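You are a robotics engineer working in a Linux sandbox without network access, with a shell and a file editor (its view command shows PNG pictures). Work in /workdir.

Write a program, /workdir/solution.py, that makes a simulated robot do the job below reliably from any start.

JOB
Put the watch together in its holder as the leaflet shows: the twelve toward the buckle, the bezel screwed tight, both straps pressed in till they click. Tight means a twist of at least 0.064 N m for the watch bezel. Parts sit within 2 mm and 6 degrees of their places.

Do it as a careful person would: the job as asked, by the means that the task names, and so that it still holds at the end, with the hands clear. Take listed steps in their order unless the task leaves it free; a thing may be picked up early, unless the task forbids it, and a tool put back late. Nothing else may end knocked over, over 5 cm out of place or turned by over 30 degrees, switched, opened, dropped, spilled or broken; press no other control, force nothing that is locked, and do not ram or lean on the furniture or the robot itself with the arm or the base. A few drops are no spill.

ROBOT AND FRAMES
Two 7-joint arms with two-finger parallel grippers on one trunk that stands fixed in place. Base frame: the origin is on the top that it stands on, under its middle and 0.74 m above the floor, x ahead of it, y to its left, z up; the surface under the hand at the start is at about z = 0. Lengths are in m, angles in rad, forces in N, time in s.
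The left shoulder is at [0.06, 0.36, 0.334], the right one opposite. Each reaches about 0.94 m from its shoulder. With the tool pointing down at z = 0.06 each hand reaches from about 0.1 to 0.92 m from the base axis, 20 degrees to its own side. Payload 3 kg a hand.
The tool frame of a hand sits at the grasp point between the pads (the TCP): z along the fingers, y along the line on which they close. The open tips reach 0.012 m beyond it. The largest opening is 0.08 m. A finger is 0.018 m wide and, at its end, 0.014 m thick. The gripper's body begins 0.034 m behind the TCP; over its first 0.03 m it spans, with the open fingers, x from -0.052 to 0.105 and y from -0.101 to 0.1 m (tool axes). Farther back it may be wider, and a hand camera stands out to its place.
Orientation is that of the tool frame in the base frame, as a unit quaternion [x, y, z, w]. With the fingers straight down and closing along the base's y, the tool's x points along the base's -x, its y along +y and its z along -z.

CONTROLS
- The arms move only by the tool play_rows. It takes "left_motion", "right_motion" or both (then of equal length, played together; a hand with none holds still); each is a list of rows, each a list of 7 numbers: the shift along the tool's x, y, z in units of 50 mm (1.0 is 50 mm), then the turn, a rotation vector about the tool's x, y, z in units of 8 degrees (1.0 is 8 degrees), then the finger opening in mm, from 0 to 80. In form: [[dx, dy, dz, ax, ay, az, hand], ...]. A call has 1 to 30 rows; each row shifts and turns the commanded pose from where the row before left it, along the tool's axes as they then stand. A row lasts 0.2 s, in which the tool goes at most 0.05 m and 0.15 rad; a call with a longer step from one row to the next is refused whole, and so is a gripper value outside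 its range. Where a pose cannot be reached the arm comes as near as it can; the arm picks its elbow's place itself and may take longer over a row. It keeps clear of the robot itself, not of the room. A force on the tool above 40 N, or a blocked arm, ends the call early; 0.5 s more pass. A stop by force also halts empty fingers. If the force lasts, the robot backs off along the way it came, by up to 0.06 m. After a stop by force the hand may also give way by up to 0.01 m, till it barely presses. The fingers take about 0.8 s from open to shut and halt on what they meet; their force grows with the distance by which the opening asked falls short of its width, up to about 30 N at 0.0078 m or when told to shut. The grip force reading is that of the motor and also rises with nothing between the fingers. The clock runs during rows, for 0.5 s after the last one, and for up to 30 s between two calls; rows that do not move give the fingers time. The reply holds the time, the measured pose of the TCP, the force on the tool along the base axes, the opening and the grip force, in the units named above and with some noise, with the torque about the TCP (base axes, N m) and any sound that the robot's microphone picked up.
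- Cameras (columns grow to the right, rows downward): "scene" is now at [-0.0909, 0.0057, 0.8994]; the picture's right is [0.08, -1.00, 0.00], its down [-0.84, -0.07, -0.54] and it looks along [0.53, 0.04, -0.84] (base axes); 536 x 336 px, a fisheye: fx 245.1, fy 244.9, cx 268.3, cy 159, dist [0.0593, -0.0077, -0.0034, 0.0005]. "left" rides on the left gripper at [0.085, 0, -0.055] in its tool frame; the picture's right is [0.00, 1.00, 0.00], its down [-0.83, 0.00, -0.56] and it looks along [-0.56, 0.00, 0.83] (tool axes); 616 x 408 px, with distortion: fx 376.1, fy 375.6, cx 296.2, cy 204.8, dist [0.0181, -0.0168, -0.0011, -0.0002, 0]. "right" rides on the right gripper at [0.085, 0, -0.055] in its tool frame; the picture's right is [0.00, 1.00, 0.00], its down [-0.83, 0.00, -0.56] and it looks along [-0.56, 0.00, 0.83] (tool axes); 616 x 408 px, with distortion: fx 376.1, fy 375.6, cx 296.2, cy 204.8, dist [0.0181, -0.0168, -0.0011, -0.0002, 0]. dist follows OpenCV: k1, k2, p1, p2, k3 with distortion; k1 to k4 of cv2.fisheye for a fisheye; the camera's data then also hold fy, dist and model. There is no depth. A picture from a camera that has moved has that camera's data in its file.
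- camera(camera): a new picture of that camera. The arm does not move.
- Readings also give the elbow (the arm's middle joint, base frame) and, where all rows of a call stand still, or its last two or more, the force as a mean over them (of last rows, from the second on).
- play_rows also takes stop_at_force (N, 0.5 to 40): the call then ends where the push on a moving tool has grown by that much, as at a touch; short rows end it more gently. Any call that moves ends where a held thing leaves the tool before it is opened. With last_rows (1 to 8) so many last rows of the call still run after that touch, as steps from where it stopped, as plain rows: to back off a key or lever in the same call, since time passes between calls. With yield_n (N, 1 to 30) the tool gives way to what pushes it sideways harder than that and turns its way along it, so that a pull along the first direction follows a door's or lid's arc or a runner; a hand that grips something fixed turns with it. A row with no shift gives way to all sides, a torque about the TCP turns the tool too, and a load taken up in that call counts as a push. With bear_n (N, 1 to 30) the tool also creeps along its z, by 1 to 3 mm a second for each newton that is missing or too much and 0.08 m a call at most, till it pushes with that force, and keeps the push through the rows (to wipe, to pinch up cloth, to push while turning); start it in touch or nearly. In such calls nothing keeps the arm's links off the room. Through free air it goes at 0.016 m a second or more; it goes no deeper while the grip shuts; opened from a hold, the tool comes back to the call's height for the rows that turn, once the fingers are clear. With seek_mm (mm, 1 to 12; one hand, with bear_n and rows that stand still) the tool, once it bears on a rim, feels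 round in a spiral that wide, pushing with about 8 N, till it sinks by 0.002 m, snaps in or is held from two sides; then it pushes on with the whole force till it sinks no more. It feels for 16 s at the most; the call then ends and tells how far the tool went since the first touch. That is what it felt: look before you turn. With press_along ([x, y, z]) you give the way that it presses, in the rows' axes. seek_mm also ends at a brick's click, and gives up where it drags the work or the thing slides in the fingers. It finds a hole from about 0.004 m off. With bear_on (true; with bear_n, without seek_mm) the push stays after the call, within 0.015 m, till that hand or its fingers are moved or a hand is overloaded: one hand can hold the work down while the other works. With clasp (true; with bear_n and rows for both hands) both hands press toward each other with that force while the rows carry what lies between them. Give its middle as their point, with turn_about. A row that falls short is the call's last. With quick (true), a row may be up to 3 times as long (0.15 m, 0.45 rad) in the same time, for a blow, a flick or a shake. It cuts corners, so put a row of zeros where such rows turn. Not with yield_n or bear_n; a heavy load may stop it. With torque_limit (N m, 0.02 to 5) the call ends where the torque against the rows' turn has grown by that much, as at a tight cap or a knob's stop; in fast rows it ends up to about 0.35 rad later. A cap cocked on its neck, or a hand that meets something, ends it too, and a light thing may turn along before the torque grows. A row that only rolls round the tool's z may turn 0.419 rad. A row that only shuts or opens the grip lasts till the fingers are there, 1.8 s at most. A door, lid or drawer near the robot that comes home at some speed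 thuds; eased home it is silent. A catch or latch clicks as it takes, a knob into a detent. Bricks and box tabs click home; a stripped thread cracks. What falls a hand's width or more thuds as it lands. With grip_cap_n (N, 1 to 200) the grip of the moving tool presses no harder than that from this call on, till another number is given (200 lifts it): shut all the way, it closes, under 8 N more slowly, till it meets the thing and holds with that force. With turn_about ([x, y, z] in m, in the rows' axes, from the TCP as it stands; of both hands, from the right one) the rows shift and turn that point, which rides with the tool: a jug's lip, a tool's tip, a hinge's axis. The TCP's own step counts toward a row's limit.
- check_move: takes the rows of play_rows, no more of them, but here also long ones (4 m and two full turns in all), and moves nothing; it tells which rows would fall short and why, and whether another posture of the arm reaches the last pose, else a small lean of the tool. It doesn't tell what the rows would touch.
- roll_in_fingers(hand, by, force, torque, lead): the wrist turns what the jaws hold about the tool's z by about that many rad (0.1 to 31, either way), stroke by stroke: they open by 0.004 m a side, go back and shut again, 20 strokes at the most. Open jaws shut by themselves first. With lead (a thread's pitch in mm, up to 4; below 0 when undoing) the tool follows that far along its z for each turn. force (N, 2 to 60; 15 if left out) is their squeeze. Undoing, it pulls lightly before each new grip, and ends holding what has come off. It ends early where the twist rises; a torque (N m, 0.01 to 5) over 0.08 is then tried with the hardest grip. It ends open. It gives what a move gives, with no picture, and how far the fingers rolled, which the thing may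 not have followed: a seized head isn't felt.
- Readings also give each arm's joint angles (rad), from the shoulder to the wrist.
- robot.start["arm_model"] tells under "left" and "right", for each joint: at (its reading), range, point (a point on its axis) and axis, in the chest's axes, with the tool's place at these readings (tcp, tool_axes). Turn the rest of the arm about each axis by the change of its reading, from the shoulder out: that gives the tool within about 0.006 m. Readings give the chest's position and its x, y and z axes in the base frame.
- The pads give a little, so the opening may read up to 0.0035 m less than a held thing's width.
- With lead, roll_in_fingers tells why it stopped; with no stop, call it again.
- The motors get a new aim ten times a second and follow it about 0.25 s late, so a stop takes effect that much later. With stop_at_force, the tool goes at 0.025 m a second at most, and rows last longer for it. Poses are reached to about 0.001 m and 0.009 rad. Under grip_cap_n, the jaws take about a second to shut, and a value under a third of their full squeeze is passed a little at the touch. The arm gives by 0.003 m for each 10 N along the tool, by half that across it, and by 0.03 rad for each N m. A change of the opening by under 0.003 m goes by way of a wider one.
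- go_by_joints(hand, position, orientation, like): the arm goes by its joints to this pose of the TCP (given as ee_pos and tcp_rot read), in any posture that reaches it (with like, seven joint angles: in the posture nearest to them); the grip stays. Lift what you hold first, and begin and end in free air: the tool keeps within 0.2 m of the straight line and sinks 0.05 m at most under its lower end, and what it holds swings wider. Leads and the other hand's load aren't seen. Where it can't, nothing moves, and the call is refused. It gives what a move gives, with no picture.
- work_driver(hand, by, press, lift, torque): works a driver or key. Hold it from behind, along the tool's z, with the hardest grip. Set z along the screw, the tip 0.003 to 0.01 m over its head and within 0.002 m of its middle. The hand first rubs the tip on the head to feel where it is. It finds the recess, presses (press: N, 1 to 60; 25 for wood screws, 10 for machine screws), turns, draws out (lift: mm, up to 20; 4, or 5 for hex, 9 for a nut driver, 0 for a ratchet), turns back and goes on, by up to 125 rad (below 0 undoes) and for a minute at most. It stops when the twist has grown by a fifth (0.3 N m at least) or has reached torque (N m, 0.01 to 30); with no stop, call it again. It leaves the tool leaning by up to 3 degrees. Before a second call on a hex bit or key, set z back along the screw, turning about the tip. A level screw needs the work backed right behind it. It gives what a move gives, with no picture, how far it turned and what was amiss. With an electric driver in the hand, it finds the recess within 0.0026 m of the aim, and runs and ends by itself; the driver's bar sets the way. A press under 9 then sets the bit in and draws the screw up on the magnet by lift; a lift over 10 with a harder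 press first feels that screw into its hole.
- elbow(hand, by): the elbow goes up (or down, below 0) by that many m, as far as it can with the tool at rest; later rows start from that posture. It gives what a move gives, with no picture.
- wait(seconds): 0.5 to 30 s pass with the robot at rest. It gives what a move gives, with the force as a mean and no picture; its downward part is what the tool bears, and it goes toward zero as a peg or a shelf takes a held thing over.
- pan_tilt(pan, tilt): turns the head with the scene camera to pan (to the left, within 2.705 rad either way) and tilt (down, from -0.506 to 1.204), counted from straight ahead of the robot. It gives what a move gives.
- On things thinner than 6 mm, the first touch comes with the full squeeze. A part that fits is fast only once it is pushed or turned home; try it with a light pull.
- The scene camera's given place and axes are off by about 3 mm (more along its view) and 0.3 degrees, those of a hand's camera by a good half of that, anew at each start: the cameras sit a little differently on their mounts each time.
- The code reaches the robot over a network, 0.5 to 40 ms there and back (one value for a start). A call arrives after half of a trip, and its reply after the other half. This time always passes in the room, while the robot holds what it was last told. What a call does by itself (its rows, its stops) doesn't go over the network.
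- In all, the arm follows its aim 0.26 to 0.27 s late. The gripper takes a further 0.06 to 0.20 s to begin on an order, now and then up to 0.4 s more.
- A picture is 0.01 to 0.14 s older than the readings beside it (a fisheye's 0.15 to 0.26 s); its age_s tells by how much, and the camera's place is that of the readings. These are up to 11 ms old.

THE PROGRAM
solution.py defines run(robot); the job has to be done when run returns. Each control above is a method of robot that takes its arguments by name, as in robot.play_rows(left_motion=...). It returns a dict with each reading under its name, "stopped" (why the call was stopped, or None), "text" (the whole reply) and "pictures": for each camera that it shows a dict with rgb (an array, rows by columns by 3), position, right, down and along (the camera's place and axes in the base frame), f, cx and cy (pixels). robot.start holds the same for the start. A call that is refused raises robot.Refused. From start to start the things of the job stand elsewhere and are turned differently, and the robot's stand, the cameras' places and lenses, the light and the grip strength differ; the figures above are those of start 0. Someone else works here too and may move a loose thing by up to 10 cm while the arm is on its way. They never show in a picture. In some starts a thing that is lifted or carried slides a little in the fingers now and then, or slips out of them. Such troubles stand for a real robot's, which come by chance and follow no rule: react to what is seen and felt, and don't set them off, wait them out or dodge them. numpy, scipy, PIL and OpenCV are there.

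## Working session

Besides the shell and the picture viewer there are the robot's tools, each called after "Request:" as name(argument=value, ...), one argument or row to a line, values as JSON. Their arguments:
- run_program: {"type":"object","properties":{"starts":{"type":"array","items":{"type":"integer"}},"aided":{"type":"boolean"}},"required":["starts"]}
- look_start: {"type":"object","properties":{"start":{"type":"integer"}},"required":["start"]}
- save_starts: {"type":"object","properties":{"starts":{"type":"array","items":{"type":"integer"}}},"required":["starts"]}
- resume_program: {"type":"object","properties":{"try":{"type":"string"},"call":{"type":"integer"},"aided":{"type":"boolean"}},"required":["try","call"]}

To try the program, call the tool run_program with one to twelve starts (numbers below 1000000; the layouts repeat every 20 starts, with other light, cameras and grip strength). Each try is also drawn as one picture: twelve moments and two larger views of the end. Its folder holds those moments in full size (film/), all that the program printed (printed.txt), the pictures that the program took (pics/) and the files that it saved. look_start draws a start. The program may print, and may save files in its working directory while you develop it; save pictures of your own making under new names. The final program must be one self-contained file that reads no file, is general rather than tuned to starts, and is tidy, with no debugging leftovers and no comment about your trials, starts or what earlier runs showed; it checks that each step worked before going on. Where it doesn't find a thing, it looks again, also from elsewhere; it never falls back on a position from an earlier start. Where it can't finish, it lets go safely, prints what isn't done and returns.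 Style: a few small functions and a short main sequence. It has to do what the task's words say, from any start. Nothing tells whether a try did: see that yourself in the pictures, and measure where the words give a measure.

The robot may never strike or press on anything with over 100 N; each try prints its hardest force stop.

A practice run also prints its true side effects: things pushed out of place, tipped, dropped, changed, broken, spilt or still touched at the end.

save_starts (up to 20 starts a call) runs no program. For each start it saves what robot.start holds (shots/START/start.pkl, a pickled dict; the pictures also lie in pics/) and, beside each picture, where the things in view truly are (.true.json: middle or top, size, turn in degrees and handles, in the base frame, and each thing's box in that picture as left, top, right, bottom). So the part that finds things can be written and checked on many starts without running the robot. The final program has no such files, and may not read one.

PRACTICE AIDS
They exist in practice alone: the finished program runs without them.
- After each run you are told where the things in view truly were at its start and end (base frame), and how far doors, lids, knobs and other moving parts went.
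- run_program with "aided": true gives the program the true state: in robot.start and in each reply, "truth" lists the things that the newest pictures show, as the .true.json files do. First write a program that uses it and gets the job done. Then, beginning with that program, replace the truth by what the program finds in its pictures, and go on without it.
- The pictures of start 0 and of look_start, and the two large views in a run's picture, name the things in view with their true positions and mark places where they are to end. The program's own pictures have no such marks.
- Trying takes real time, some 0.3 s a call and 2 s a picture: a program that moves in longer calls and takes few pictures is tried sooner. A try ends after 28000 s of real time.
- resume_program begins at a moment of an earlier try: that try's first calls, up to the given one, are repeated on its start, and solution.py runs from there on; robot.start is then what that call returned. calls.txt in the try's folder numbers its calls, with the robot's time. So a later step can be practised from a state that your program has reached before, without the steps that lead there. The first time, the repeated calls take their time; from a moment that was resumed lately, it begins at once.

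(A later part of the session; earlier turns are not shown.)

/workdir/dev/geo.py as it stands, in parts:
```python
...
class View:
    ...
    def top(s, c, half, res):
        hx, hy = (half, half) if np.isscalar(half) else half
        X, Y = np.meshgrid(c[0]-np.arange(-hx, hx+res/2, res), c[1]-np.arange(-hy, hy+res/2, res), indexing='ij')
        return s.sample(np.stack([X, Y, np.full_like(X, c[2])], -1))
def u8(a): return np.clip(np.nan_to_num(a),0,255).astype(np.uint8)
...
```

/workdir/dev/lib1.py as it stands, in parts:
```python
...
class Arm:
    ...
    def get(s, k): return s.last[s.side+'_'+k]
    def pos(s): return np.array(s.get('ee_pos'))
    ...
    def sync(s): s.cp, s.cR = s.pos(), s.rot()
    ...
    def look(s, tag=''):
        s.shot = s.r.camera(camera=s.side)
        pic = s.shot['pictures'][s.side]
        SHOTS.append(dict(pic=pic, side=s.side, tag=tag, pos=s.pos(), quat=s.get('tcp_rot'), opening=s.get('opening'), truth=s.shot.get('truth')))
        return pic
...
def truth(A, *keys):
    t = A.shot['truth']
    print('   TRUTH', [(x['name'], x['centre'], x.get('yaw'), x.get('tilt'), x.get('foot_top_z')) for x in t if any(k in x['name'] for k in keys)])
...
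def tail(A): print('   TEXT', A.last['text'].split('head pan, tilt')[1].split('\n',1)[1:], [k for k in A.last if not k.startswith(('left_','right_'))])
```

```bash
cd /workdir; D=$(ls -d runs/* | tail -1); echo $D; cut -c1-560 $D/printed.txt; tail -32 $D/calls.txt | tr '\n' ';'
```

```text
runs/010_start8
left go [0.4474 0.5013 0.38  ] err mm [ 0.4 -0.2  0.2] deg [0. 0. 0.] F [0.7, 0.3, 0.4] q [-0.326, -0.447, -0.021, 2.403, -0.01, 1.187, -0.342]
left go [0.45 0.5  0.38] err mm [ 0.3 -0.3 -0.1] deg [0. 0. 0.] F [0.0, 0.5, 0.5] q [-0.323, -0.442, -0.017, 2.396, -0.009, 1.185, -0.337]
right go [0.6049 0.0061 0.36  ] err mm [ 0.1  0.  -0.1] deg [0. 0. 0.] F [-0.7, -0.6, 0.1] q [0.517, 0.321, 0.089, 1.567, -0.03, 1.253, 0.609]
right go [0.33   0.0061 0.36  ] err mm [-1.9 -0.9 -0.4] deg [ 0.   -0.11  0.  ] F [0.0, -0.2, -0.5] q [0.66, -0.318, 0.257, 2.328, 0.087, 1.121, 0.867]
joints None [0.2381 0.1002 0.1501] [1.138, 0.147, 0.063, 2.423, -0.023, 0.572, -0.349]
===== spacer
settled in 2 [ 0.2  0.2 -0.1]
hand 0 0.036 5.4 [0.0, 0.8, -0.3]
0.036 5.3
   TRUTH [('movement spacer ring', [0.237, 0.1, 0.059], -130.0, 0, [0.056, 0.061]), ('open watch case', [0.236, 0.1, 0.035], -90.0, 0, [0.029, 0.041])]
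settled in 3 [ 0.4  -0.16  0.4 ]
settled in 39 [ 0.4  -0.76 -0.2 ]
hand 44 0.0438 0.1 [1.0, 0.2, 1.2]
   TEXT [] ['stopped', 'text', 't', "right joints allow a turn about the tool's z of", 'chest position', 'chest axes', 'head pan, tilt', 'truth', 'pictures']
   TRUTH [('movement spacer ring', [0.238, 0.1, 0.034], -130.0, 0, [0.032, 0.036]), ('open watch case', [0.236, 0.1, 0.035], -90.0, 0, [0.029, 0.041])]
===== watch movement
settled in 5 [-0.3 -0.4  0.1]
hand 0 0.0359 4.9 [0.5, -1.7, 3.0]
0.036 4.8
   TRUTH [('watch movement', [0.237, 0.101, 0.058], -90.0, 0, [0.055, 0.061]), ('open watch case', [0.236, 0.1, 0.035], -90.0, 0, [0.029, 0.041])]
settled in 0 [ 0.   -0.17 -0.8 ]
settled in 0 [-0.2  -0.07 -0.4 ]
hand 44 0.044 0.1 [0.0, -0.5, -0.8]
   TEXT [] ['stopped', 'text', 't', "right joints allow a turn about the tool's z of", 'chest position', 'chest axes', 'head pan, tilt', 'truth', 'pictures']
   TRUTH [('watch movement', [0.238, 0.099, 0.035], -89.0, 0, [0.032, 0.037]), ('open watch case', [0.236, 0.1, 0.035], -90.0, 0, [0.029, 0.041])]
===== rim
settled in 12 [ 0.2  0.2 -0.1]
hand 0 0.036 5.1 [0.4, 1.0, 0.2]
0.036 4.6
   TRUTH [('dial rim', [0.238, 0.101, 0.06], -90.0, 3, [0.058, 0.061]), ('open watch case', [0.236, 0.1, 0.035], -90.0, 0, [0.029, 0.041])]
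settled in 1 [-0.2  0.1 -0.6]
settled in 0 [-0.2  0.2 -0.3]
hand 44 0.0441 0.0 [-0.4, -0.1, 0.1]
   TEXT [] ['stopped', 'text', 't', "right joints allow a turn about the tool's z of", 'chest position', 'chest axes', 'head pan, tilt', 'truth', 'pictures']
   TRUTH [('dial rim', [0.238, 0.1, 0.038], -90.0, 0, [0.037, 0.039]), ('open watch case', [0.236, 0.1, 0.035], -90.0, 0, [0.029, 0.041])]
===== glass
settled in 10 [-0.3  0.2  0.2]
hand 0 0.0355 6.5 [1.3, -0.4, 0.2]
0.0355 6.6
   TRUTH [('watch glass', [0.236, 0.1, 0.06], -90.0, 0, [0.059, 0.061]), ('open watch case', [0.236, 0.1, 0.035], -90.0, 0, [0.029, 0.041])]
settled in 1 [-0.1 -0.4 -0.2]
settled in 26 [ 0.1 -0.2 -0.3]
hand 44 0.0436 0.0 [0.0, 0.0, -0.2]
   TEXT [] ['stopped', 'text', 't', "right joints allow a turn about the tool's z of", 'chest position', 'chest axes', 'head pan, tilt', 'truth', 'pictures']
   TRUTH [('watch glass', [0.238, 0.1, 0.04], -90.0, 0, [0.039, 0.042]), ('open watch case', [0.236, 0.1, 0.035], -90.0, 0, [0.029, 0.041])]
===== bezel
settled in 8 [0.2 0.  0.2]
hand 0 0.0469 11.5 [0.2, 0.4, -0.1]
0.0469 11.8
   TRUTH [('watch bezel', [0.236, 0.101, 0.058], -90.0, 0, [0.054, 0.061]), ('open watch case', [0.236, 0.1, 0.035], -90.0, 0, [0.029, 0.041])]
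settled in 9 [-0.2  0.3 -0.6]
settled in 13 [-0.2  0.   0.1]
   TRUTH [('watch bezel', [0.238, 0.1, 0.045], -90.0, 0, [0.041, 0.049]), ('open watch case', [0.236, 0.1, 0.035], -90.0, 0, [0.029, 0.041])]
CALLMARK 207.6
   TEXT [] ['stopped', 'text', 't', "right joints allow a turn about the tool's z of", 'chest position', 'chest axes', 'head pan, tilt', 'truth', 'pictures']
[0.2379 0.1008 0.0534] [-0.52, -1.33, 3.03]
   TRUTH [('watch bezel', [0.238, 0.101, 0.042], -90.0, 0, [0.038, 0.046]), ('open watch case', [0.236, 0.101, 0.035], -90.0, 0, [0.029, 0.041])]
   TEXT ['fingers rolled: 3.002\nstrokes: 3'] ['stopped', 'text', 't', 'chest position', 'chest axes', 'head pan, tilt', 'fingers rolled', 'strokes', 'truth', 'pictures']
[0.2377 0.0997 0.0517] [0.7, -0.4, -0.5] [-0.03, 0.01, -0.01] 0.0708 [1.285, 0.4, -0.068, 2.405, 0.106, 0.333, 0.456] None
   TRUTH [('watch bezel', [0.238, 0.1, 0.042], 98.0, 0, [0.038, 0.045]), ('open watch case', [0.236, 0.1, 0.035], -91.0, 0, [0.029, 0.041])]
   TEXT ['fingers rolled: 3.002\nstrokes: 3'] ['stopped', 'text', 't', 'chest position', 'chest axes', 'head pan, tilt', 'fingers rolled', 'strokes', 'truth', 'pictures']
[0.2379 0.0993 0.0513] [-0.2, -0.7, -0.9] [0.0, -0.01, 0.01] 0.0705 [1.395, 0.408, -0.164, 2.396, 0.223, 0.353, 1.279] None
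   TRUTH [('watch bezel', [0.238, 0.099, 0.041], -74.0, 0, [0.037, 0.045]), ('open watch case', [0.236, 0.099, 0.035], -90.0, 0, [0.029, 0.041])]
   TEXT ['fingers rolled: 3.002\nstrokes: 3'] ['stopped', 'text', 't', 'chest position', 'chest axes', 'head pan, tilt', 'fingers rolled', 'strokes', 'truth', 'pictures']
[0.2377 0.0992 0.0508] [-0.2, 0.1, -0.8] [0.0, -0.02, 0.02] 0.0709 [1.3, 0.403, -0.084, 2.402, 0.145, 0.34, 1.203] None
   TRUTH [('watch bezel', [0.238, 0.099, 0.041], 114.0, 0, [0.037, 0.044]), ('open watch case', [0.236, 0.099, 0.035], -91.0, 0, [0.029, 0.041])]
   TEXT ['fingers rolled: 3.002\nstrokes: 2'] ['stopped', 'text', 't', 'chest position', 'chest axes', 'head pan, tilt', 'fingers rolled', 'strokes', 'truth', 'pictures']
[0.2387 0.0992 0.0506] [-0.5, -0.5, -0.2] [0.03, 0.02, -0.01] 0.0696 [1.459, 0.414, -0.22, 2.395, 0.311, 0.353, 1.993] None
   TRUTH [('watch bezel', [0.238, 0.099, 0.04], -57.0, 0, [0.036, 0.044]), ('open watch case', [0.236, 0.099, 0.035], -91.0, 0, [0.029, 0.041])]
right go [0.2387 0.0992 0.0806] err mm [-0.8 -0.8 -1.5] deg [ 0.16  0.04 -0.06] F [-0.3, 0.8, -0.2] q [1.581, 0.346, -0.342, 2.412, 0.335, 0.417, 1.979]
right go [0.238 0.15  0.08 ] err mm [-0.2 -0.7  0.6] deg [-0.16  0.    0.4 ] F [0.3, -0.3, 0.8] q [1.096, 0.415, 0.129, 2.25, -0.115, 0.487, -0.26]
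   TRUTH [('watch movement', [0.238, 0.099, 0.034], -90.0, 0, [0.032, 0.037]), ('watch glass', [0.238, 0.1, 0.04], -91.0, 0, [0.039, 0.042]), ('watch bezel', [0.238, 0.099, 0.04], -57.0, 0, [0.036, 0.044]), ('open watch case', [0.236, 0.099, 0.035], -91.0, 0, [0.029, 0.041])]
right go [0.367 0.037 0.09 ] err mm [ 0.1 -1.4  0.5] deg [-0.16  0.    0.32] F [-0.7, 0.0, 0.6] q [0.806, 0.311, 0.096, 2.391, -0.072, 0.445, -0.613]
right go [ 0.397 -0.013  0.09 ] err mm [ 0.9 -0.6  1. ] deg [ 0.   -0.11  0.34] F [-0.3, -0.3, 1.1] q [1.025, 0.281, -0.208, 2.449, 0.138, 0.419, 0.695]
right go [0.367 0.261 0.09 ] err mm [-1.5  0.9  1.8] deg [ 0.08 -0.24  0.08] F [-0.6, -0.2, -0.5] q [1.0, 0.745, 0.134, 1.614, -0.134, 0.787, -0.38]
right go [0.397 0.211 0.09 ] err mm [-0.5 -0.8  0.4] deg [ 0.46 -0.11  0.34] F [-0.2, 0.4, 0.3] q [1.192, 0.668, -0.169, 1.766, 0.162, 0.714, 0.932]
187 199.1 s play_rows;188 200.0 s play_rows;189 200.9 s play_rows;190 201.9 s play_rows;191 202.8 s play_rows;192 203.8 s play_rows;193 204.7 s play_rows;194 205.7 s play_rows;195 206.6 s play_rows;196 207.6 s play_rows;197 207.6 s camera;198 209.7 s play_rows;199 209.8 s camera;200 227.6 s roll_in_fingers;201 227.6 s camera;202 247.7 s roll_in_fingers;203 247.8 s camera;204 276.0 s roll_in_fingers;205 276.1 s camera;206 295.0 s roll_in_fingers;207 295.0 s camera;208 296.6 s play_rows;209 301.3 s play_rows;210 301.4 s camera;211 303.1 s play_rows;212 303.1 s camera;213 306.5 s play_rows;214 306.5 s camera;215 309.9 s play_rows;216 309.9 s camera;217 313.2 s play_rows;218 313.3 s camera;
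```

```bash
cd /workdir/dev; python3 - <<'EOF'
from geo import *
S=pickle.load(open('/workdir/runs/010_start8/asm.pkl','rb'))
print([s['tag'] for s in S])
T=[]
for s,c in zip(S[-4:],([0.367,-0.013,0.025],)*2+([0.367,0.211,0.025],)*2):
    T.append(View(s['pic']).top(c,(0.018,0.064),0.000135))
W=T[0].shape[1]
T2=[cv2.resize(S[k]['pic']['rgb'],(W,628),interpolation=cv2.INTER_CUBIC) for k in (-11,-5)]
cv2.imwrite('/workdir/pics/z.png',np.vstack([np.hstack([u8(T[0]),u8(T[1])]),np.hstack([u8(T[2]),u8(T[3])]),np.hstack(T2)])[:,:,::-1])
EOF
```

```text
['spacer above', 'spacer done', 'watch movement above', 'watch movement done', 'rim above', 'rim done', 'glass above', 'glass done', 'bezel above', 'bezel low', 'bezel on', 'bezel rolled', 'bezel rolled', 'bezel rolled', 'bezel rolled', 'bezel done', 'strap', 'strap', 'strap', 'strap']
```

View /workdir/pics/z.png

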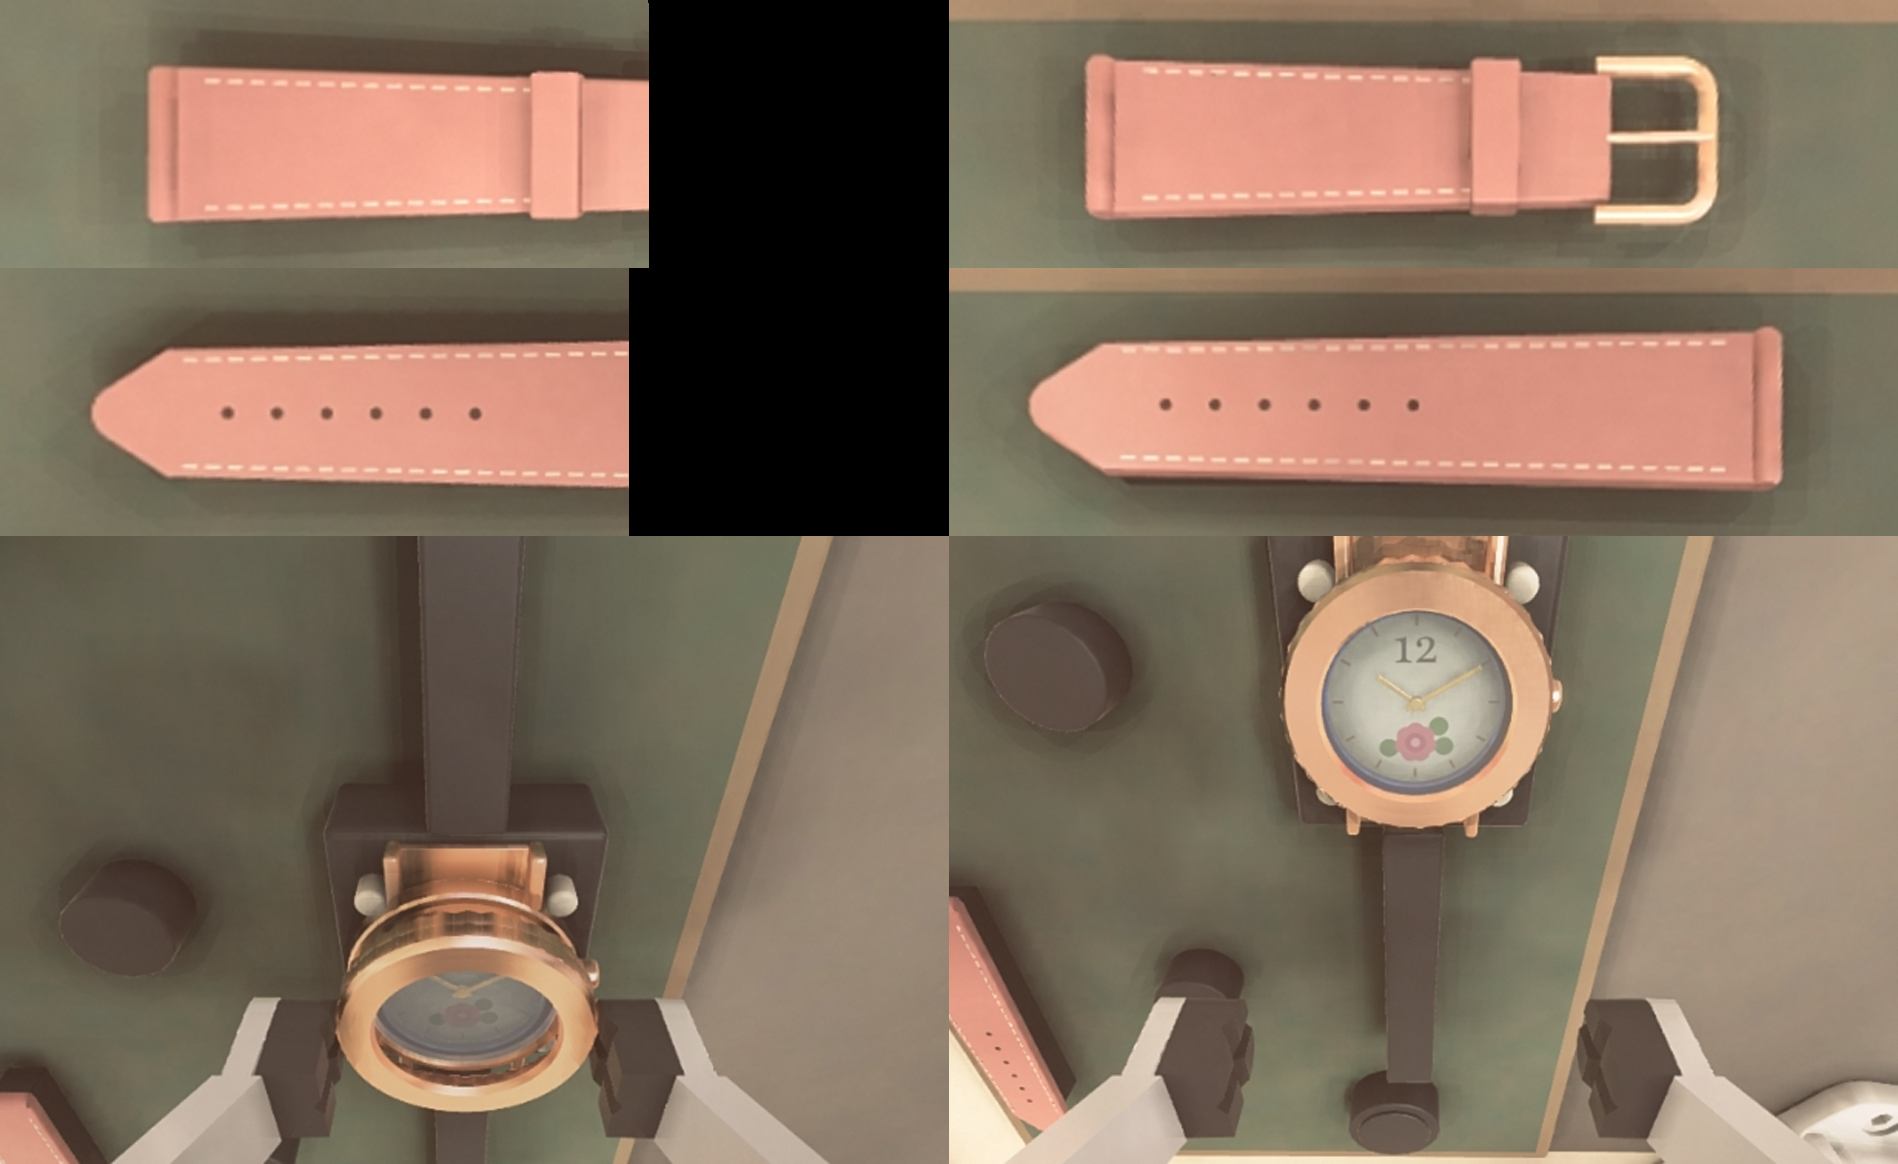

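```bash
cd /workdir; ls; ls runs; cat dev/lib1.py; cat dev/geo.py
```

```text
dev
pics
runs
shots
solution.py
start0
002_start1
003_start0
004_start0
005_start0
006_start0
007_start0
008_start8
009_start8
010_start8
import numpy as np, pickle, json
from scipy.spatial.transform import Rotation as Rot
np.set_printoptions(suppress=True, linewidth=200)

def down(yaw=0.0, pitch=0.0, roll=0.0):
    return Rot.from_euler('z', yaw, degrees=True) * Rot.from_quat([0,1,0,0]) * Rot.from_euler('y', pitch, degrees=True) * Rot.from_euler('x', roll, degrees=True)

SHOTS = []
class Arm:
    def __init__(s, robot, side):
        s.r, s.side = robot, side
        s.last = robot.start
        s.grip = 80
        if side+'_ee_pos' not in s.last: s.last = robot.wait(seconds=0.5)
        s.cp, s.cR = s.pos(), s.rot()
    def get(s, k): return s.last[s.side+'_'+k]
    def pos(s): return np.array(s.get('ee_pos'))
    def rot(s): return Rot.from_quat(s.get('tcp_rot'))
    def sync(s): s.cp, s.cR = s.pos(), s.rot()
    def rows(s, p, R, step=0.04, astep=0.13):
        p0, R0 = s.cp, s.cR
        rv = (R0.inv()*R).as_rotvec()
        n = max(1, int(np.ceil(max(np.linalg.norm(p-p0)/step, np.linalg.norm(rv)/astep))))
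        out = []
        for i in range(n):
            Ri = R0*Rot.from_rotvec(rv*i/n)
            out.append([*(Ri.inv().apply((p-p0)/n)/0.05), *(np.degrees(rv/n)/8), s.grip])
        s.cp, s.cR = p, R
        return [[float(v) for v in r] for r in out]
    def still(s, n): return [[0,0,0,0,0,0,s.grip]]*n
    def play(s, rows, **kw):
        for i in range(0, len(rows), 30):
            s.last = s.r.play_rows(**{s.side+'_motion': rows[i:i+30]}, **kw)
            if s.last['stopped']: print('STOP', s.last['stopped']); s.sync(); break
        if np.linalg.norm(s.pos()-s.cp) > 0.003: s.cp = s.pos()
        if (s.rot()*s.cR.inv()).magnitude() > 0.02: s.cR = s.rot()
        return s.last
    def go(s, p, R=None, step=0.04, astep=0.13, quiet=False, **kw):
        p = np.array(p, float)
        R = s.cR if R is None else R
        s.play(s.rows(p, R, step, astep)+s.still(1), **kw)
        if not quiet: print(s.side, 'go', np.round(p,4), 'err mm', np.round((s.pos()-p)*1000,1), 'deg', np.round(np.degrees((s.rot()*R.inv()).as_rotvec()),2), 'F', s.get('force'), 'q', s.get('joint angles'))
        return s.last
    def settle(s, p, tol=(0.3,0.3,0.3), tries=40):
        p = np.array(p, float); tol = np.array(tol)/1000
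        for k in range(tries):
            e = p-s.pos()
            if np.all(np.abs(e) <= tol): break
            d = np.where(np.abs(e) > tol, np.clip(np.abs(e)*0.7, 0.0003, None)*np.sign(e), 0)
            s.play(s.rows(s.cp+d, s.cR)+s.still(1))
        print('settled in', k, np.round((s.pos()-p)*1000,2))
    def hand(s, w, n=1, **kw):
        s.grip = w
        s.play(s.still(n), **kw)
        print('hand', w, s.get('opening'), s.get('finger_force'), s.get('force'))
    def look(s, tag=''):
        s.shot = s.r.camera(camera=s.side)
        pic = s.shot['pictures'][s.side]
        SHOTS.append(dict(pic=pic, side=s.side, tag=tag, pos=s.pos(), quat=s.get('tcp_rot'), opening=s.get('opening'), truth=s.shot.get('truth')))
        return pic
def save(name):
    pickle.dump(SHOTS, open(name, 'wb'))

def truth(A, *keys):
    t = A.shot['truth']
    print('   TRUTH', [(x['name'], x['centre'], x.get('yaw'), x.get('tilt'), x.get('foot_top_z')) for x in t if any(k in x['name'] for k in keys)])
def joints_to(A, p, yaw):
    sg = 1 if A.side == 'right' else -1
    az = np.arctan2(p[1]+sg*0.36, p[0]-0.06)
    like = [sg*az, 0.2, 0, 2.4, 0, 0.6, sg*(az-np.radians(yaw))]
    A.last = A.r.go_by_joints(hand=A.side, position=[float(v) for v in p], orientation=[float(v) for v in down(yaw).as_quat()], like=[float(v) for v in like])
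    A.sync(); print('joints', A.last['stopped'], A.pos(), A.get('joint angles'))
def tail(A): print('   TEXT', A.last['text'].split('head pan, tilt')[1].split('\n',1)[1:], [k for k in A.last if not k.startswith(('left_','right_'))])
import numpy as np, cv2, pickle
from scipy.spatial.transform import Rotation as Rot
from scipy.optimize import least_squares
np.set_printoptions(suppress=True, linewidth=200, precision=4)

class View:
    def __init__(s, pic, fix=None):
        s.pic = pic; s.rgb = pic['rgb'].astype(np.float32)
        A = np.array([pic['right'], pic['down'], pic['along']], float).T
        U,_,Vt = np.linalg.svd(A); s.R0 = U@Vt
        s.p0 = np.array(pic['position'], float)
        s.set(np.zeros(6) if fix is None else fix)
    def set(s, fix):
        s.p = s.p0 + s.R0@fix[:3]; s.R = s.R0@Rot.from_rotvec(fix[3:6]).as_matrix(); return s
    def px(s, P):
        P = np.asarray(P, float); c = (P-s.p)@s.R
        x, y = c[...,0]/c[...,2], c[...,1]/c[...,2]
        k = s.pic['dist']; r2 = x*x+y*y
        if s.pic['model'] == 'fisheye':
            r = np.sqrt(r2)+1e-12; t = np.arctan2(np.hypot(c[...,0],c[...,1]), c[...,2])
            g = t*(1+k[0]*t**2+k[1]*t**4+k[2]*t**6+k[3]*t**8)/r
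            xd, yd = x*g, y*g
        else:
            g = 1+k[0]*r2+k[1]*r2**2+k[4]*r2**3
            xd = x*g+2*k[2]*x*y+k[3]*(r2+2*x*x); yd = y*g+k[2]*(r2+2*y*y)+2*k[3]*x*y
        return np.stack([s.pic['f']*xd+s.pic['cx'], s.pic['fy']*yd+s.pic['cy']], -1)
    def ray(s, uv):
        K = np.array([[s.pic['f'],0,s.pic['cx']],[0,s.pic['fy'],s.pic['cy']],[0,0,1]])
        uv = np.asarray(uv, float).reshape(-1,1,2)
        n = (cv2.fisheye.undistortPoints(uv, K, np.array(s.pic['dist'])) if s.pic['model']=='fisheye' else cv2.undistortPoints(uv, K, np.array(s.pic['dist']))).reshape(-1,2)
        return np.c_[n, np.ones(len(n))]@s.R.T
    def hit(s, uv, z):
        d = s.ray(uv); return s.p + d*((z-s.p[2])/d[:,2])[:,None]
    def sample(s, P):
        uv = s.px(P).astype(np.float32)
        return cv2.remap(s.rgb, uv[...,0], uv[...,1], cv2.INTER_CUBIC, borderValue=(np.nan,)*3)
    def top(s, c, half, res):
        hx, hy = (half, half) if np.isscalar(half) else half
        X, Y = np.meshgrid(c[0]-np.arange(-hx, hx+res/2, res), c[1]-np.arange(-hy, hy+res/2, res), indexing='ij')
        return s.sample(np.stack([X, Y, np.full_like(X, c[2])], -1))
def u8(a): return np.clip(np.nan_to_num(a),0,255).astype(np.uint8)
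def show(tiles, cols, name='pics/z.png'):
    tiles = [u8(t) for t in tiles]
    while len(tiles)%cols: tiles.append(np.zeros_like(tiles[0]))
    cv2.imwrite(name, np.vstack([np.hstack(tiles[i:i+cols]) for i in range(0,len(tiles),cols)])[:,:,::-1])
def ring(c, r, a):
    r = np.asarray(r)
    return np.stack(np.broadcast_arrays(c[0]+r*np.cos(a), c[1]+r*np.sin(a), c[2]), -1)
def edges(v, c, r, a, span, score, res=0.00005):
    d = np.arange(-span, span, res)
    prof = v.sample(ring(c, r+d[None,:], a[:,None]))
    s = score(prof)
    from scipy.ndimage import gaussian_filter1d
    g = gaussian_filter1d(np.nan_to_num(s), 3, axis=1, order=1)
    ok = ~np.isnan(s).any(1)
    k = g[:,3:-3].argmax(1)+3
    i = np.arange(len(a))
    y0,y1,y2 = g[i,k-1],g[i,k],g[i,k+1]
    sub = np.clip(0.5*(y0-y2)/(y0-2*y1+y2-1e-9),-1,1)
    rr = r+d[k]+sub*res
    ok &= (k>3)&(k<len(d)-4)
    return v.px(ring(c, rr, a))[ok], y1[ok], a[ok], rr[ok]
```

```bash
cd /workdir; cat solution.py | sed -n '/^def run/,$p'; tail -30 runs/010_start8/calls.txt; tail -60 runs/010_start8/printed.txt
```

```text
def run(robot):
    L = Arm(robot, 'left'); A = Arm(robot, 'right')
    mv = [t for t in robot.start['truth'] if 'movement' in t['name'] and 'spacer' not in t['name']][0]['centre']
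    B = np.array([mv[0]-0.0155, mv[1]-0.1, 0])
    C = B+[-0.0495,0,0]
    L.go([L.pos()[0], L.pos()[1], 0.38], down(0)); L.go([0.45, 0.5, 0.38])
    A.go([A.pos()[0], A.pos()[1], 0.36], down(0)); A.go([0.33, A.pos()[1], 0.36])
    joints_to(A, C+[0,0,0.15], 90)
    TIP = 0.012
    for name, dx, dy, ztip, yaw0, zrel in (('spacer',-0.045,0.165,0.025,130,0.0417), ('watch movement',0.015,0.1,0.025,65,0.0417), ('rim',0.015,-0.1,0.0232,90,0.0417), ('glass',0.025,0,0.0228,90,0.0417), ('bezel',-0.045,-0.168,0.026,90,0.0445)):
        print('=====', name)
        P = B+[dx,dy,0]
        A.grip = 50 if name != 'bezel' else 62
        A.go(P+[0,0,0.065], down(yaw0), quiet=True); A.go(P+[0,0,ztip+TIP+0.001], step=0.01, quiet=True); A.settle(P+[0,0,ztip+TIP], (0.5,0.5,0.25))
        A.hand(0, 1, grip_cap_n=5 if name != 'bezel' else 15); A.play(A.still(3)); print(A.get('opening'), A.get('finger_force'))
        off = A.pos()-P; off[2] = 0
        offx = down(yaw0).inv().apply(off)[0]
        A.go(P+[0,0,0.07], step=0.01, quiet=True)
        A.go(C+[0,0,0.07], down(90), step=0.02, quiet=True); A.look(name+' above'); truth(A, name, 'case')
        T = C+down(90).apply([offx,0,0])+[0,0,zrel+TIP]
        A.go(T+[0,0,0.005], step=0.005, quiet=True); A.settle(T+[0,0,0.005], (0.5,0.5,1))
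        A.go(T, step=0.002, quiet=True); A.settle(T, (0.25,0.25,0.4))
        if name == 'bezel': break
        A.hand(44, 1); tail(A)
        A.go(T+[0,0,0.02], step=0.01, quiet=True); A.go(C+down(90).apply([-0.05,0,-0.08]), step=0.02, quiet=True); A.look(name+' done'); truth(A, name, 'case')
    A.look('bezel low'); truth(A, 'bezel', 'case')
    print('CALLMARK', A.last['t'])
    A.play(A.still(8), bear_n=4); tail(A); print(A.pos(), A.get('mean force'))
    A.look('bezel on'); truth(A, 'bezel', 'case')
    for k in range(4):
        A.last = robot.roll_in_fingers(hand='right', by=3.0, lead=1.0, torque=0.1); A.sync(); tail(A); print(A.pos(), A.get('force'), A.get('ft_torque'), A.get('opening'), A.get('joint angles'), A.last['stopped'])
        A.look('bezel rolled'); truth(A, 'bezel', 'case')
    A.grip = 62
    A.go(A.pos()+[0,0,0.03], step=0.01)
    A.go(C+down(90).apply([-0.05,0,-0.08]), down(90)); A.look('bezel done'); truth(A, 'bezel', 'case', 'movement', 'glass')
    for y in (-0.113, 0.111):
        A.go(B+[0.0795,y+0.05,0.09], down(90)); A.look('strap')
        A.go(B+[0.0795+0.03,y,0.09], down(0)); A.look('strap')
    save('asm.pkl')
189 200.9 s play_rows
190 201.9 s play_rows
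191 202.8 s play_rows
192 203.8 s play_rows
193 204.7 s play_rows
194 205.7 s play_rows
195 206.6 s play_rows
196 207.6 s play_rows
197 207.6 s camera
198 209.7 s play_rows
199 209.8 s camera
200 227.6 s roll_in_fingers
201 227.6 s camera
202 247.7 s roll_in_fingers
203 247.8 s camera
204 276.0 s roll_in_fingers
205 276.1 s camera
206 295.0 s roll_in_fingers
207 295.0 s camera
208 296.6 s play_rows
209 301.3 s play_rows
210 301.4 s camera
211 303.1 s play_rows
212 303.1 s camera
213 306.5 s play_rows
214 306.5 s camera
215 309.9 s play_rows
216 309.9 s camera
217 313.2 s play_rows
218 313.3 s camera
settled in 5 [-0.3 -0.4  0.1]
hand 0 0.0359 4.9 [0.5, -1.7, 3.0]
0.036 4.8
   TRUTH [('watch movement', [0.237, 0.101, 0.058], -90.0, 0, [0.055, 0.061]), ('open watch case', [0.236, 0.1, 0.035], -90.0, 0, [0.029, 0.041])]
settled in 0 [ 0.   -0.17 -0.8 ]
settled in 0 [-0.2  -0.07 -0.4 ]
hand 44 0.044 0.1 [0.0, -0.5, -0.8]
   TEXT [] ['stopped', 'text', 't', "right joints allow a turn about the tool's z of", 'chest position', 'chest axes', 'head pan, tilt', 'truth', 'pictures']
   TRUTH [('watch movement', [0.238, 0.099, 0.035], -89.0, 0, [0.032, 0.037]), ('open watch case', [0.236, 0.1, 0.035], -90.0, 0, [0.029, 0.041])]
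===== rim
settled in 12 [ 0.2  0.2 -0.1]
hand 0 0.036 5.1 [0.4, 1.0, 0.2]
0.036 4.6
   TRUTH [('dial rim', [0.238, 0.101, 0.06], -90.0, 3, [0.058, 0.061]), ('open watch case', [0.236, 0.1, 0.035], -90.0, 0, [0.029, 0.041])]
settled in 1 [-0.2  0.1 -0.6]
settled in 0 [-0.2  0.2 -0.3]
hand 44 0.0441 0.0 [-0.4, -0.1, 0.1]
   TEXT [] ['stopped', 'text', 't', "right joints allow a turn about the tool's z of", 'chest position', 'chest axes', 'head pan, tilt', 'truth', 'pictures']
   TRUTH [('dial rim', [0.238, 0.1, 0.038], -90.0, 0, [0.037, 0.039]), ('open watch case', [0.236, 0.1, 0.035], -90.0, 0, [0.029, 0.041])]
===== glass
settled in 10 [-0.3  0.2  0.2]
hand 0 0.0355 6.5 [1.3, -0.4, 0.2]
0.0355 6.6
   TRUTH [('watch glass', [0.236, 0.1, 0.06], -90.0, 0, [0.059, 0.061]), ('open watch case', [0.236, 0.1, 0.035], -90.0, 0, [0.029, 0.041])]
settled in 1 [-0.1 -0.4 -0.2]
settled in 26 [ 0.1 -0.2 -0.3]
hand 44 0.0436 0.0 [0.0, 0.0, -0.2]
   TEXT [] ['stopped', 'text', 't', "right joints allow a turn about the tool's z of", 'chest position', 'chest axes', 'head pan, tilt', 'truth', 'pictures']
   TRUTH [('watch glass', [0.238, 0.1, 0.04], -90.0, 0, [0.039, 0.042]), ('open watch case', [0.236, 0.1, 0.035], -90.0, 0, [0.029, 0.041])]
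===== bezel
settled in 8 [0.2 0.  0.2]
hand 0 0.0469 11.5 [0.2, 0.4, -0.1]
0.0469 11.8
   TRUTH [('watch bezel', [0.236, 0.101, 0.058], -90.0, 0, [0.054, 0.061]), ('open watch case', [0.236, 0.1, 0.035], -90.0, 0, [0.029, 0.041])]
settled in 9 [-0.2  0.3 -0.6]
settled in 13 [-0.2  0.   0.1]
   TRUTH [('watch bezel', [0.238, 0.1, 0.045], -90.0, 0, [0.041, 0.049]), ('open watch case', [0.236, 0.1, 0.035], -90.0, 0, [0.029, 0.041])]
CALLMARK 207.6
   TEXT [] ['stopped', 'text', 't', "right joints allow a turn about the tool's z of", 'chest position', 'chest axes', 'head pan, tilt', 'truth', 'pictures']
[0.2379 0.1008 0.0534] [-0.52, -1.33, 3.03]
   TRUTH [('watch bezel', [0.238, 0.101, 0.042], -90.0, 0, [0.038, 0.046]), ('open watch case', [0.236, 0.101, 0.035], -90.0, 0, [0.029, 0.041])]
   TEXT ['fingers rolled: 3.002\nstrokes: 3'] ['stopped', 'text', 't', 'chest position', 'chest axes', 'head pan, tilt', 'fingers rolled', 'strokes', 'truth', 'pictures']
[0.2377 0.0997 0.0517] [0.7, -0.4, -0.5] [-0.03, 0.01, -0.01] 0.0708 [1.285, 0.4, -0.068, 2.405, 0.106, 0.333, 0.456] None
   TRUTH [('watch bezel', [0.238, 0.1, 0.042], 98.0, 0, [0.038, 0.045]), ('open watch case', [0.236, 0.1, 0.035], -91.0, 0, [0.029, 0.041])]
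   TEXT ['fingers rolled: 3.002\nstrokes: 3'] ['stopped', 'text', 't', 'chest position', 'chest axes', 'head pan, tilt', 'fingers rolled', 'strokes', 'truth', 'pictures']
[0.2379 0.0993 0.0513] [-0.2, -0.7, -0.9] [0.0, -0.01, 0.01] 0.0705 [1.395, 0.408, -0.164, 2.396, 0.223, 0.353, 1.279] None
   TRUTH [('watch bezel', [0.238, 0.099, 0.041], -74.0, 0, [0.037, 0.045]), ('open watch case', [0.236, 0.099, 0.035], -90.0, 0, [0.029, 0.041])]
   TEXT ['fingers rolled: 3.002\nstrokes: 3'] ['stopped', 'text', 't', 'chest position', 'chest axes', 'head pan, tilt', 'fingers rolled', 'strokes', 'truth', 'pictures']
[0.2377 0.0992 0.0508] [-0.2, 0.1, -0.8] [0.0, -0.02, 0.02] 0.0709 [1.3, 0.403, -0.084, 2.402, 0.145, 0.34, 1.203] None
   TRUTH [('watch bezel', [0.238, 0.099, 0.041], 114.0, 0, [0.037, 0.044]), ('open watch case', [0.236, 0.099, 0.035], -91.0, 0, [0.029, 0.041])]
   TEXT ['fingers rolled: 3.002\nstrokes: 2'] ['stopped', 'text', 't', 'chest position', 'chest axes', 'head pan, tilt', 'fingers rolled', 'strokes', 'truth', 'pictures']
[0.2387 0.0992 0.0506] [-0.5, -0.5, -0.2] [0.03, 0.02, -0.01] 0.0696 [1.459, 0.414, -0.22, 2.395, 0.311, 0.353, 1.993] None
   TRUTH [('watch bezel', [0.238, 0.099, 0.04], -57.0, 0, [0.036, 0.044]), ('open watch case', [0.236, 0.099, 0.035], -91.0, 0, [0.029, 0.041])]
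right go [0.2387 0.0992 0.0806] err mm [-0.8 -0.8 -1.5] deg [ 0.16  0.04 -0.06] F [-0.3, 0.8, -0.2] q [1.581, 0.346, -0.342, 2.412, 0.335, 0.417, 1.979]
right go [0.238 0.15  0.08 ] err mm [-0.2 -0.7  0.6] deg [-0.16  0.    0.4 ] F [0.3, -0.3, 0.8] q [1.096, 0.415, 0.129, 2.25, -0.115, 0.487, -0.26]
   TRUTH [('watch movement', [0.238, 0.099, 0.034], -90.0, 0, [0.032, 0.037]), ('watch glass', [0.238, 0.1, 0.04], -91.0, 0, [0.039, 0.042]), ('watch bezel', [0.238, 0.099, 0.04], -57.0, 0, [0.036, 0.044]), ('open watch case', [0.236, 0.099, 0.035], -91.0, 0, [0.029, 0.041])]
right go [0.367 0.037 0.09 ] err mm [ 0.1 -1.4  0.5] deg [-0.16  0.    0.32] F [-0.7, 0.0, 0.6] q [0.806, 0.311, 0.096, 2.391, -0.072, 0.445, -0.613]
right go [ 0.397 -0.013  0.09 ] err mm [ 0.9 -0.6  1. ] deg [ 0.   -0.11  0.34] F [-0.3, -0.3, 1.1] q [1.025, 0.281, -0.208, 2.449, 0.138, 0.419, 0.695]
right go [0.367 0.261 0.09 ] err mm [-1.5  0.9  1.8] deg [ 0.08 -0.24  0.08] F [-0.6, -0.2, -0.5] q [1.0, 0.745, 0.134, 1.614, -0.134, 0.787, -0.38]
right go [0.397 0.211 0.09 ] err mm [-0.5 -0.8  0.4] deg [ 0.46 -0.11  0.34] F [-0.2, 0.4, 0.3] q [1.192, 0.668, -0.169, 1.766, 0.162, 0.714, 0.932]
```

View /workdir/start0/pics/000_scene.png

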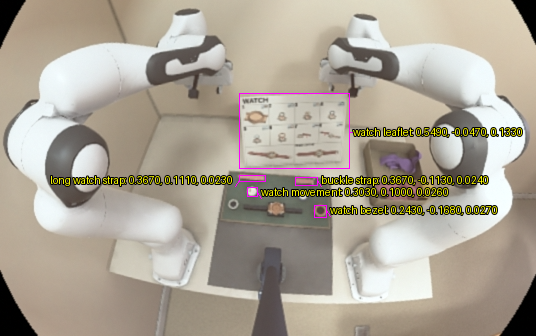

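```bash
cd /workdir; cat dev/lib1.py > solution.py; cat >> solution.py <<'EOF'

def run(robot):
    A = Arm(robot, 'right')
    A.grip = 70
    for k in range(4):
        A.last = robot.roll_in_fingers(hand='right', by=6.0, lead=1.0, torque=0.1); A.sync(); tail(A); print(A.pos(), A.get('force'), A.get('ft_torque'), A.get('opening'), A.get('joint angles'), A.last['stopped'])
        print(A.last['text'])
        A.look('bezel rolled'); truth(A, 'bezel', 'case', 'movement', 'glass')
        if A.last['stopped']: break
EOF
python -c "import json;print(json.dumps(json.load(open('shots/8/pics/000_scene.true.json' if False else __import__('glob').glob('shots/8/**/*scene*.true.json',recursive=True)[0])),indent=0)[:6000])" | tr '\n' ' '
```

```text
{ "time_s": 0.0, "things": [ { "name": "watch movement", "centre": [ 0.303, 0.2, 0.026 ], "size": [ 0.036, 0.036, 0.005 ], "yaw": -115.0, "tilt": 0, "foot_top_z": [ 0.023, 0.028 ], "box": [ 296, 214, 306, 222 ] }, { "name": "watch bezel", "centre": [ 0.243, -0.068, 0.027 ], "size": [ 0.048, 0.048, 0.008 ], "yaw": -90.0, "tilt": 0, "foot_top_z": [ 0.023, 0.03 ], "box": [ 344, 261, 359, 275 ] }, { "name": "buckle strap", "centre": [ 0.367, -0.013, 0.024 ], "size": [ 0.09, 0.025, 0.006 ], "yaw": -90.0, "tilt": 0, "foot_top_z": [ 0.021, 0.027 ], "box": [ 343, 226, 366, 244 ] }, { "name": "long watch strap", "centre": [ 0.367, 0.211, 0.023 ], "size": [ 0.107, 0.022, 0.005 ], "yaw": -90.0, "tilt": 0, "foot_top_z": [ 0.021, 0.026 ], "box": [ 296, 198, 319, 215 ] }, { "name": "watch leaflet", "centre": [ 0.552, 0.184, 0.133 ], "size": [ 0.42, 0.193, 0.265 ], "yaw": -89.0, "tilt": 0, "foot_top_z": [ 0.0, 0.265 ], "box": [ 284, 111, 401, 224 ] } ] } 
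```

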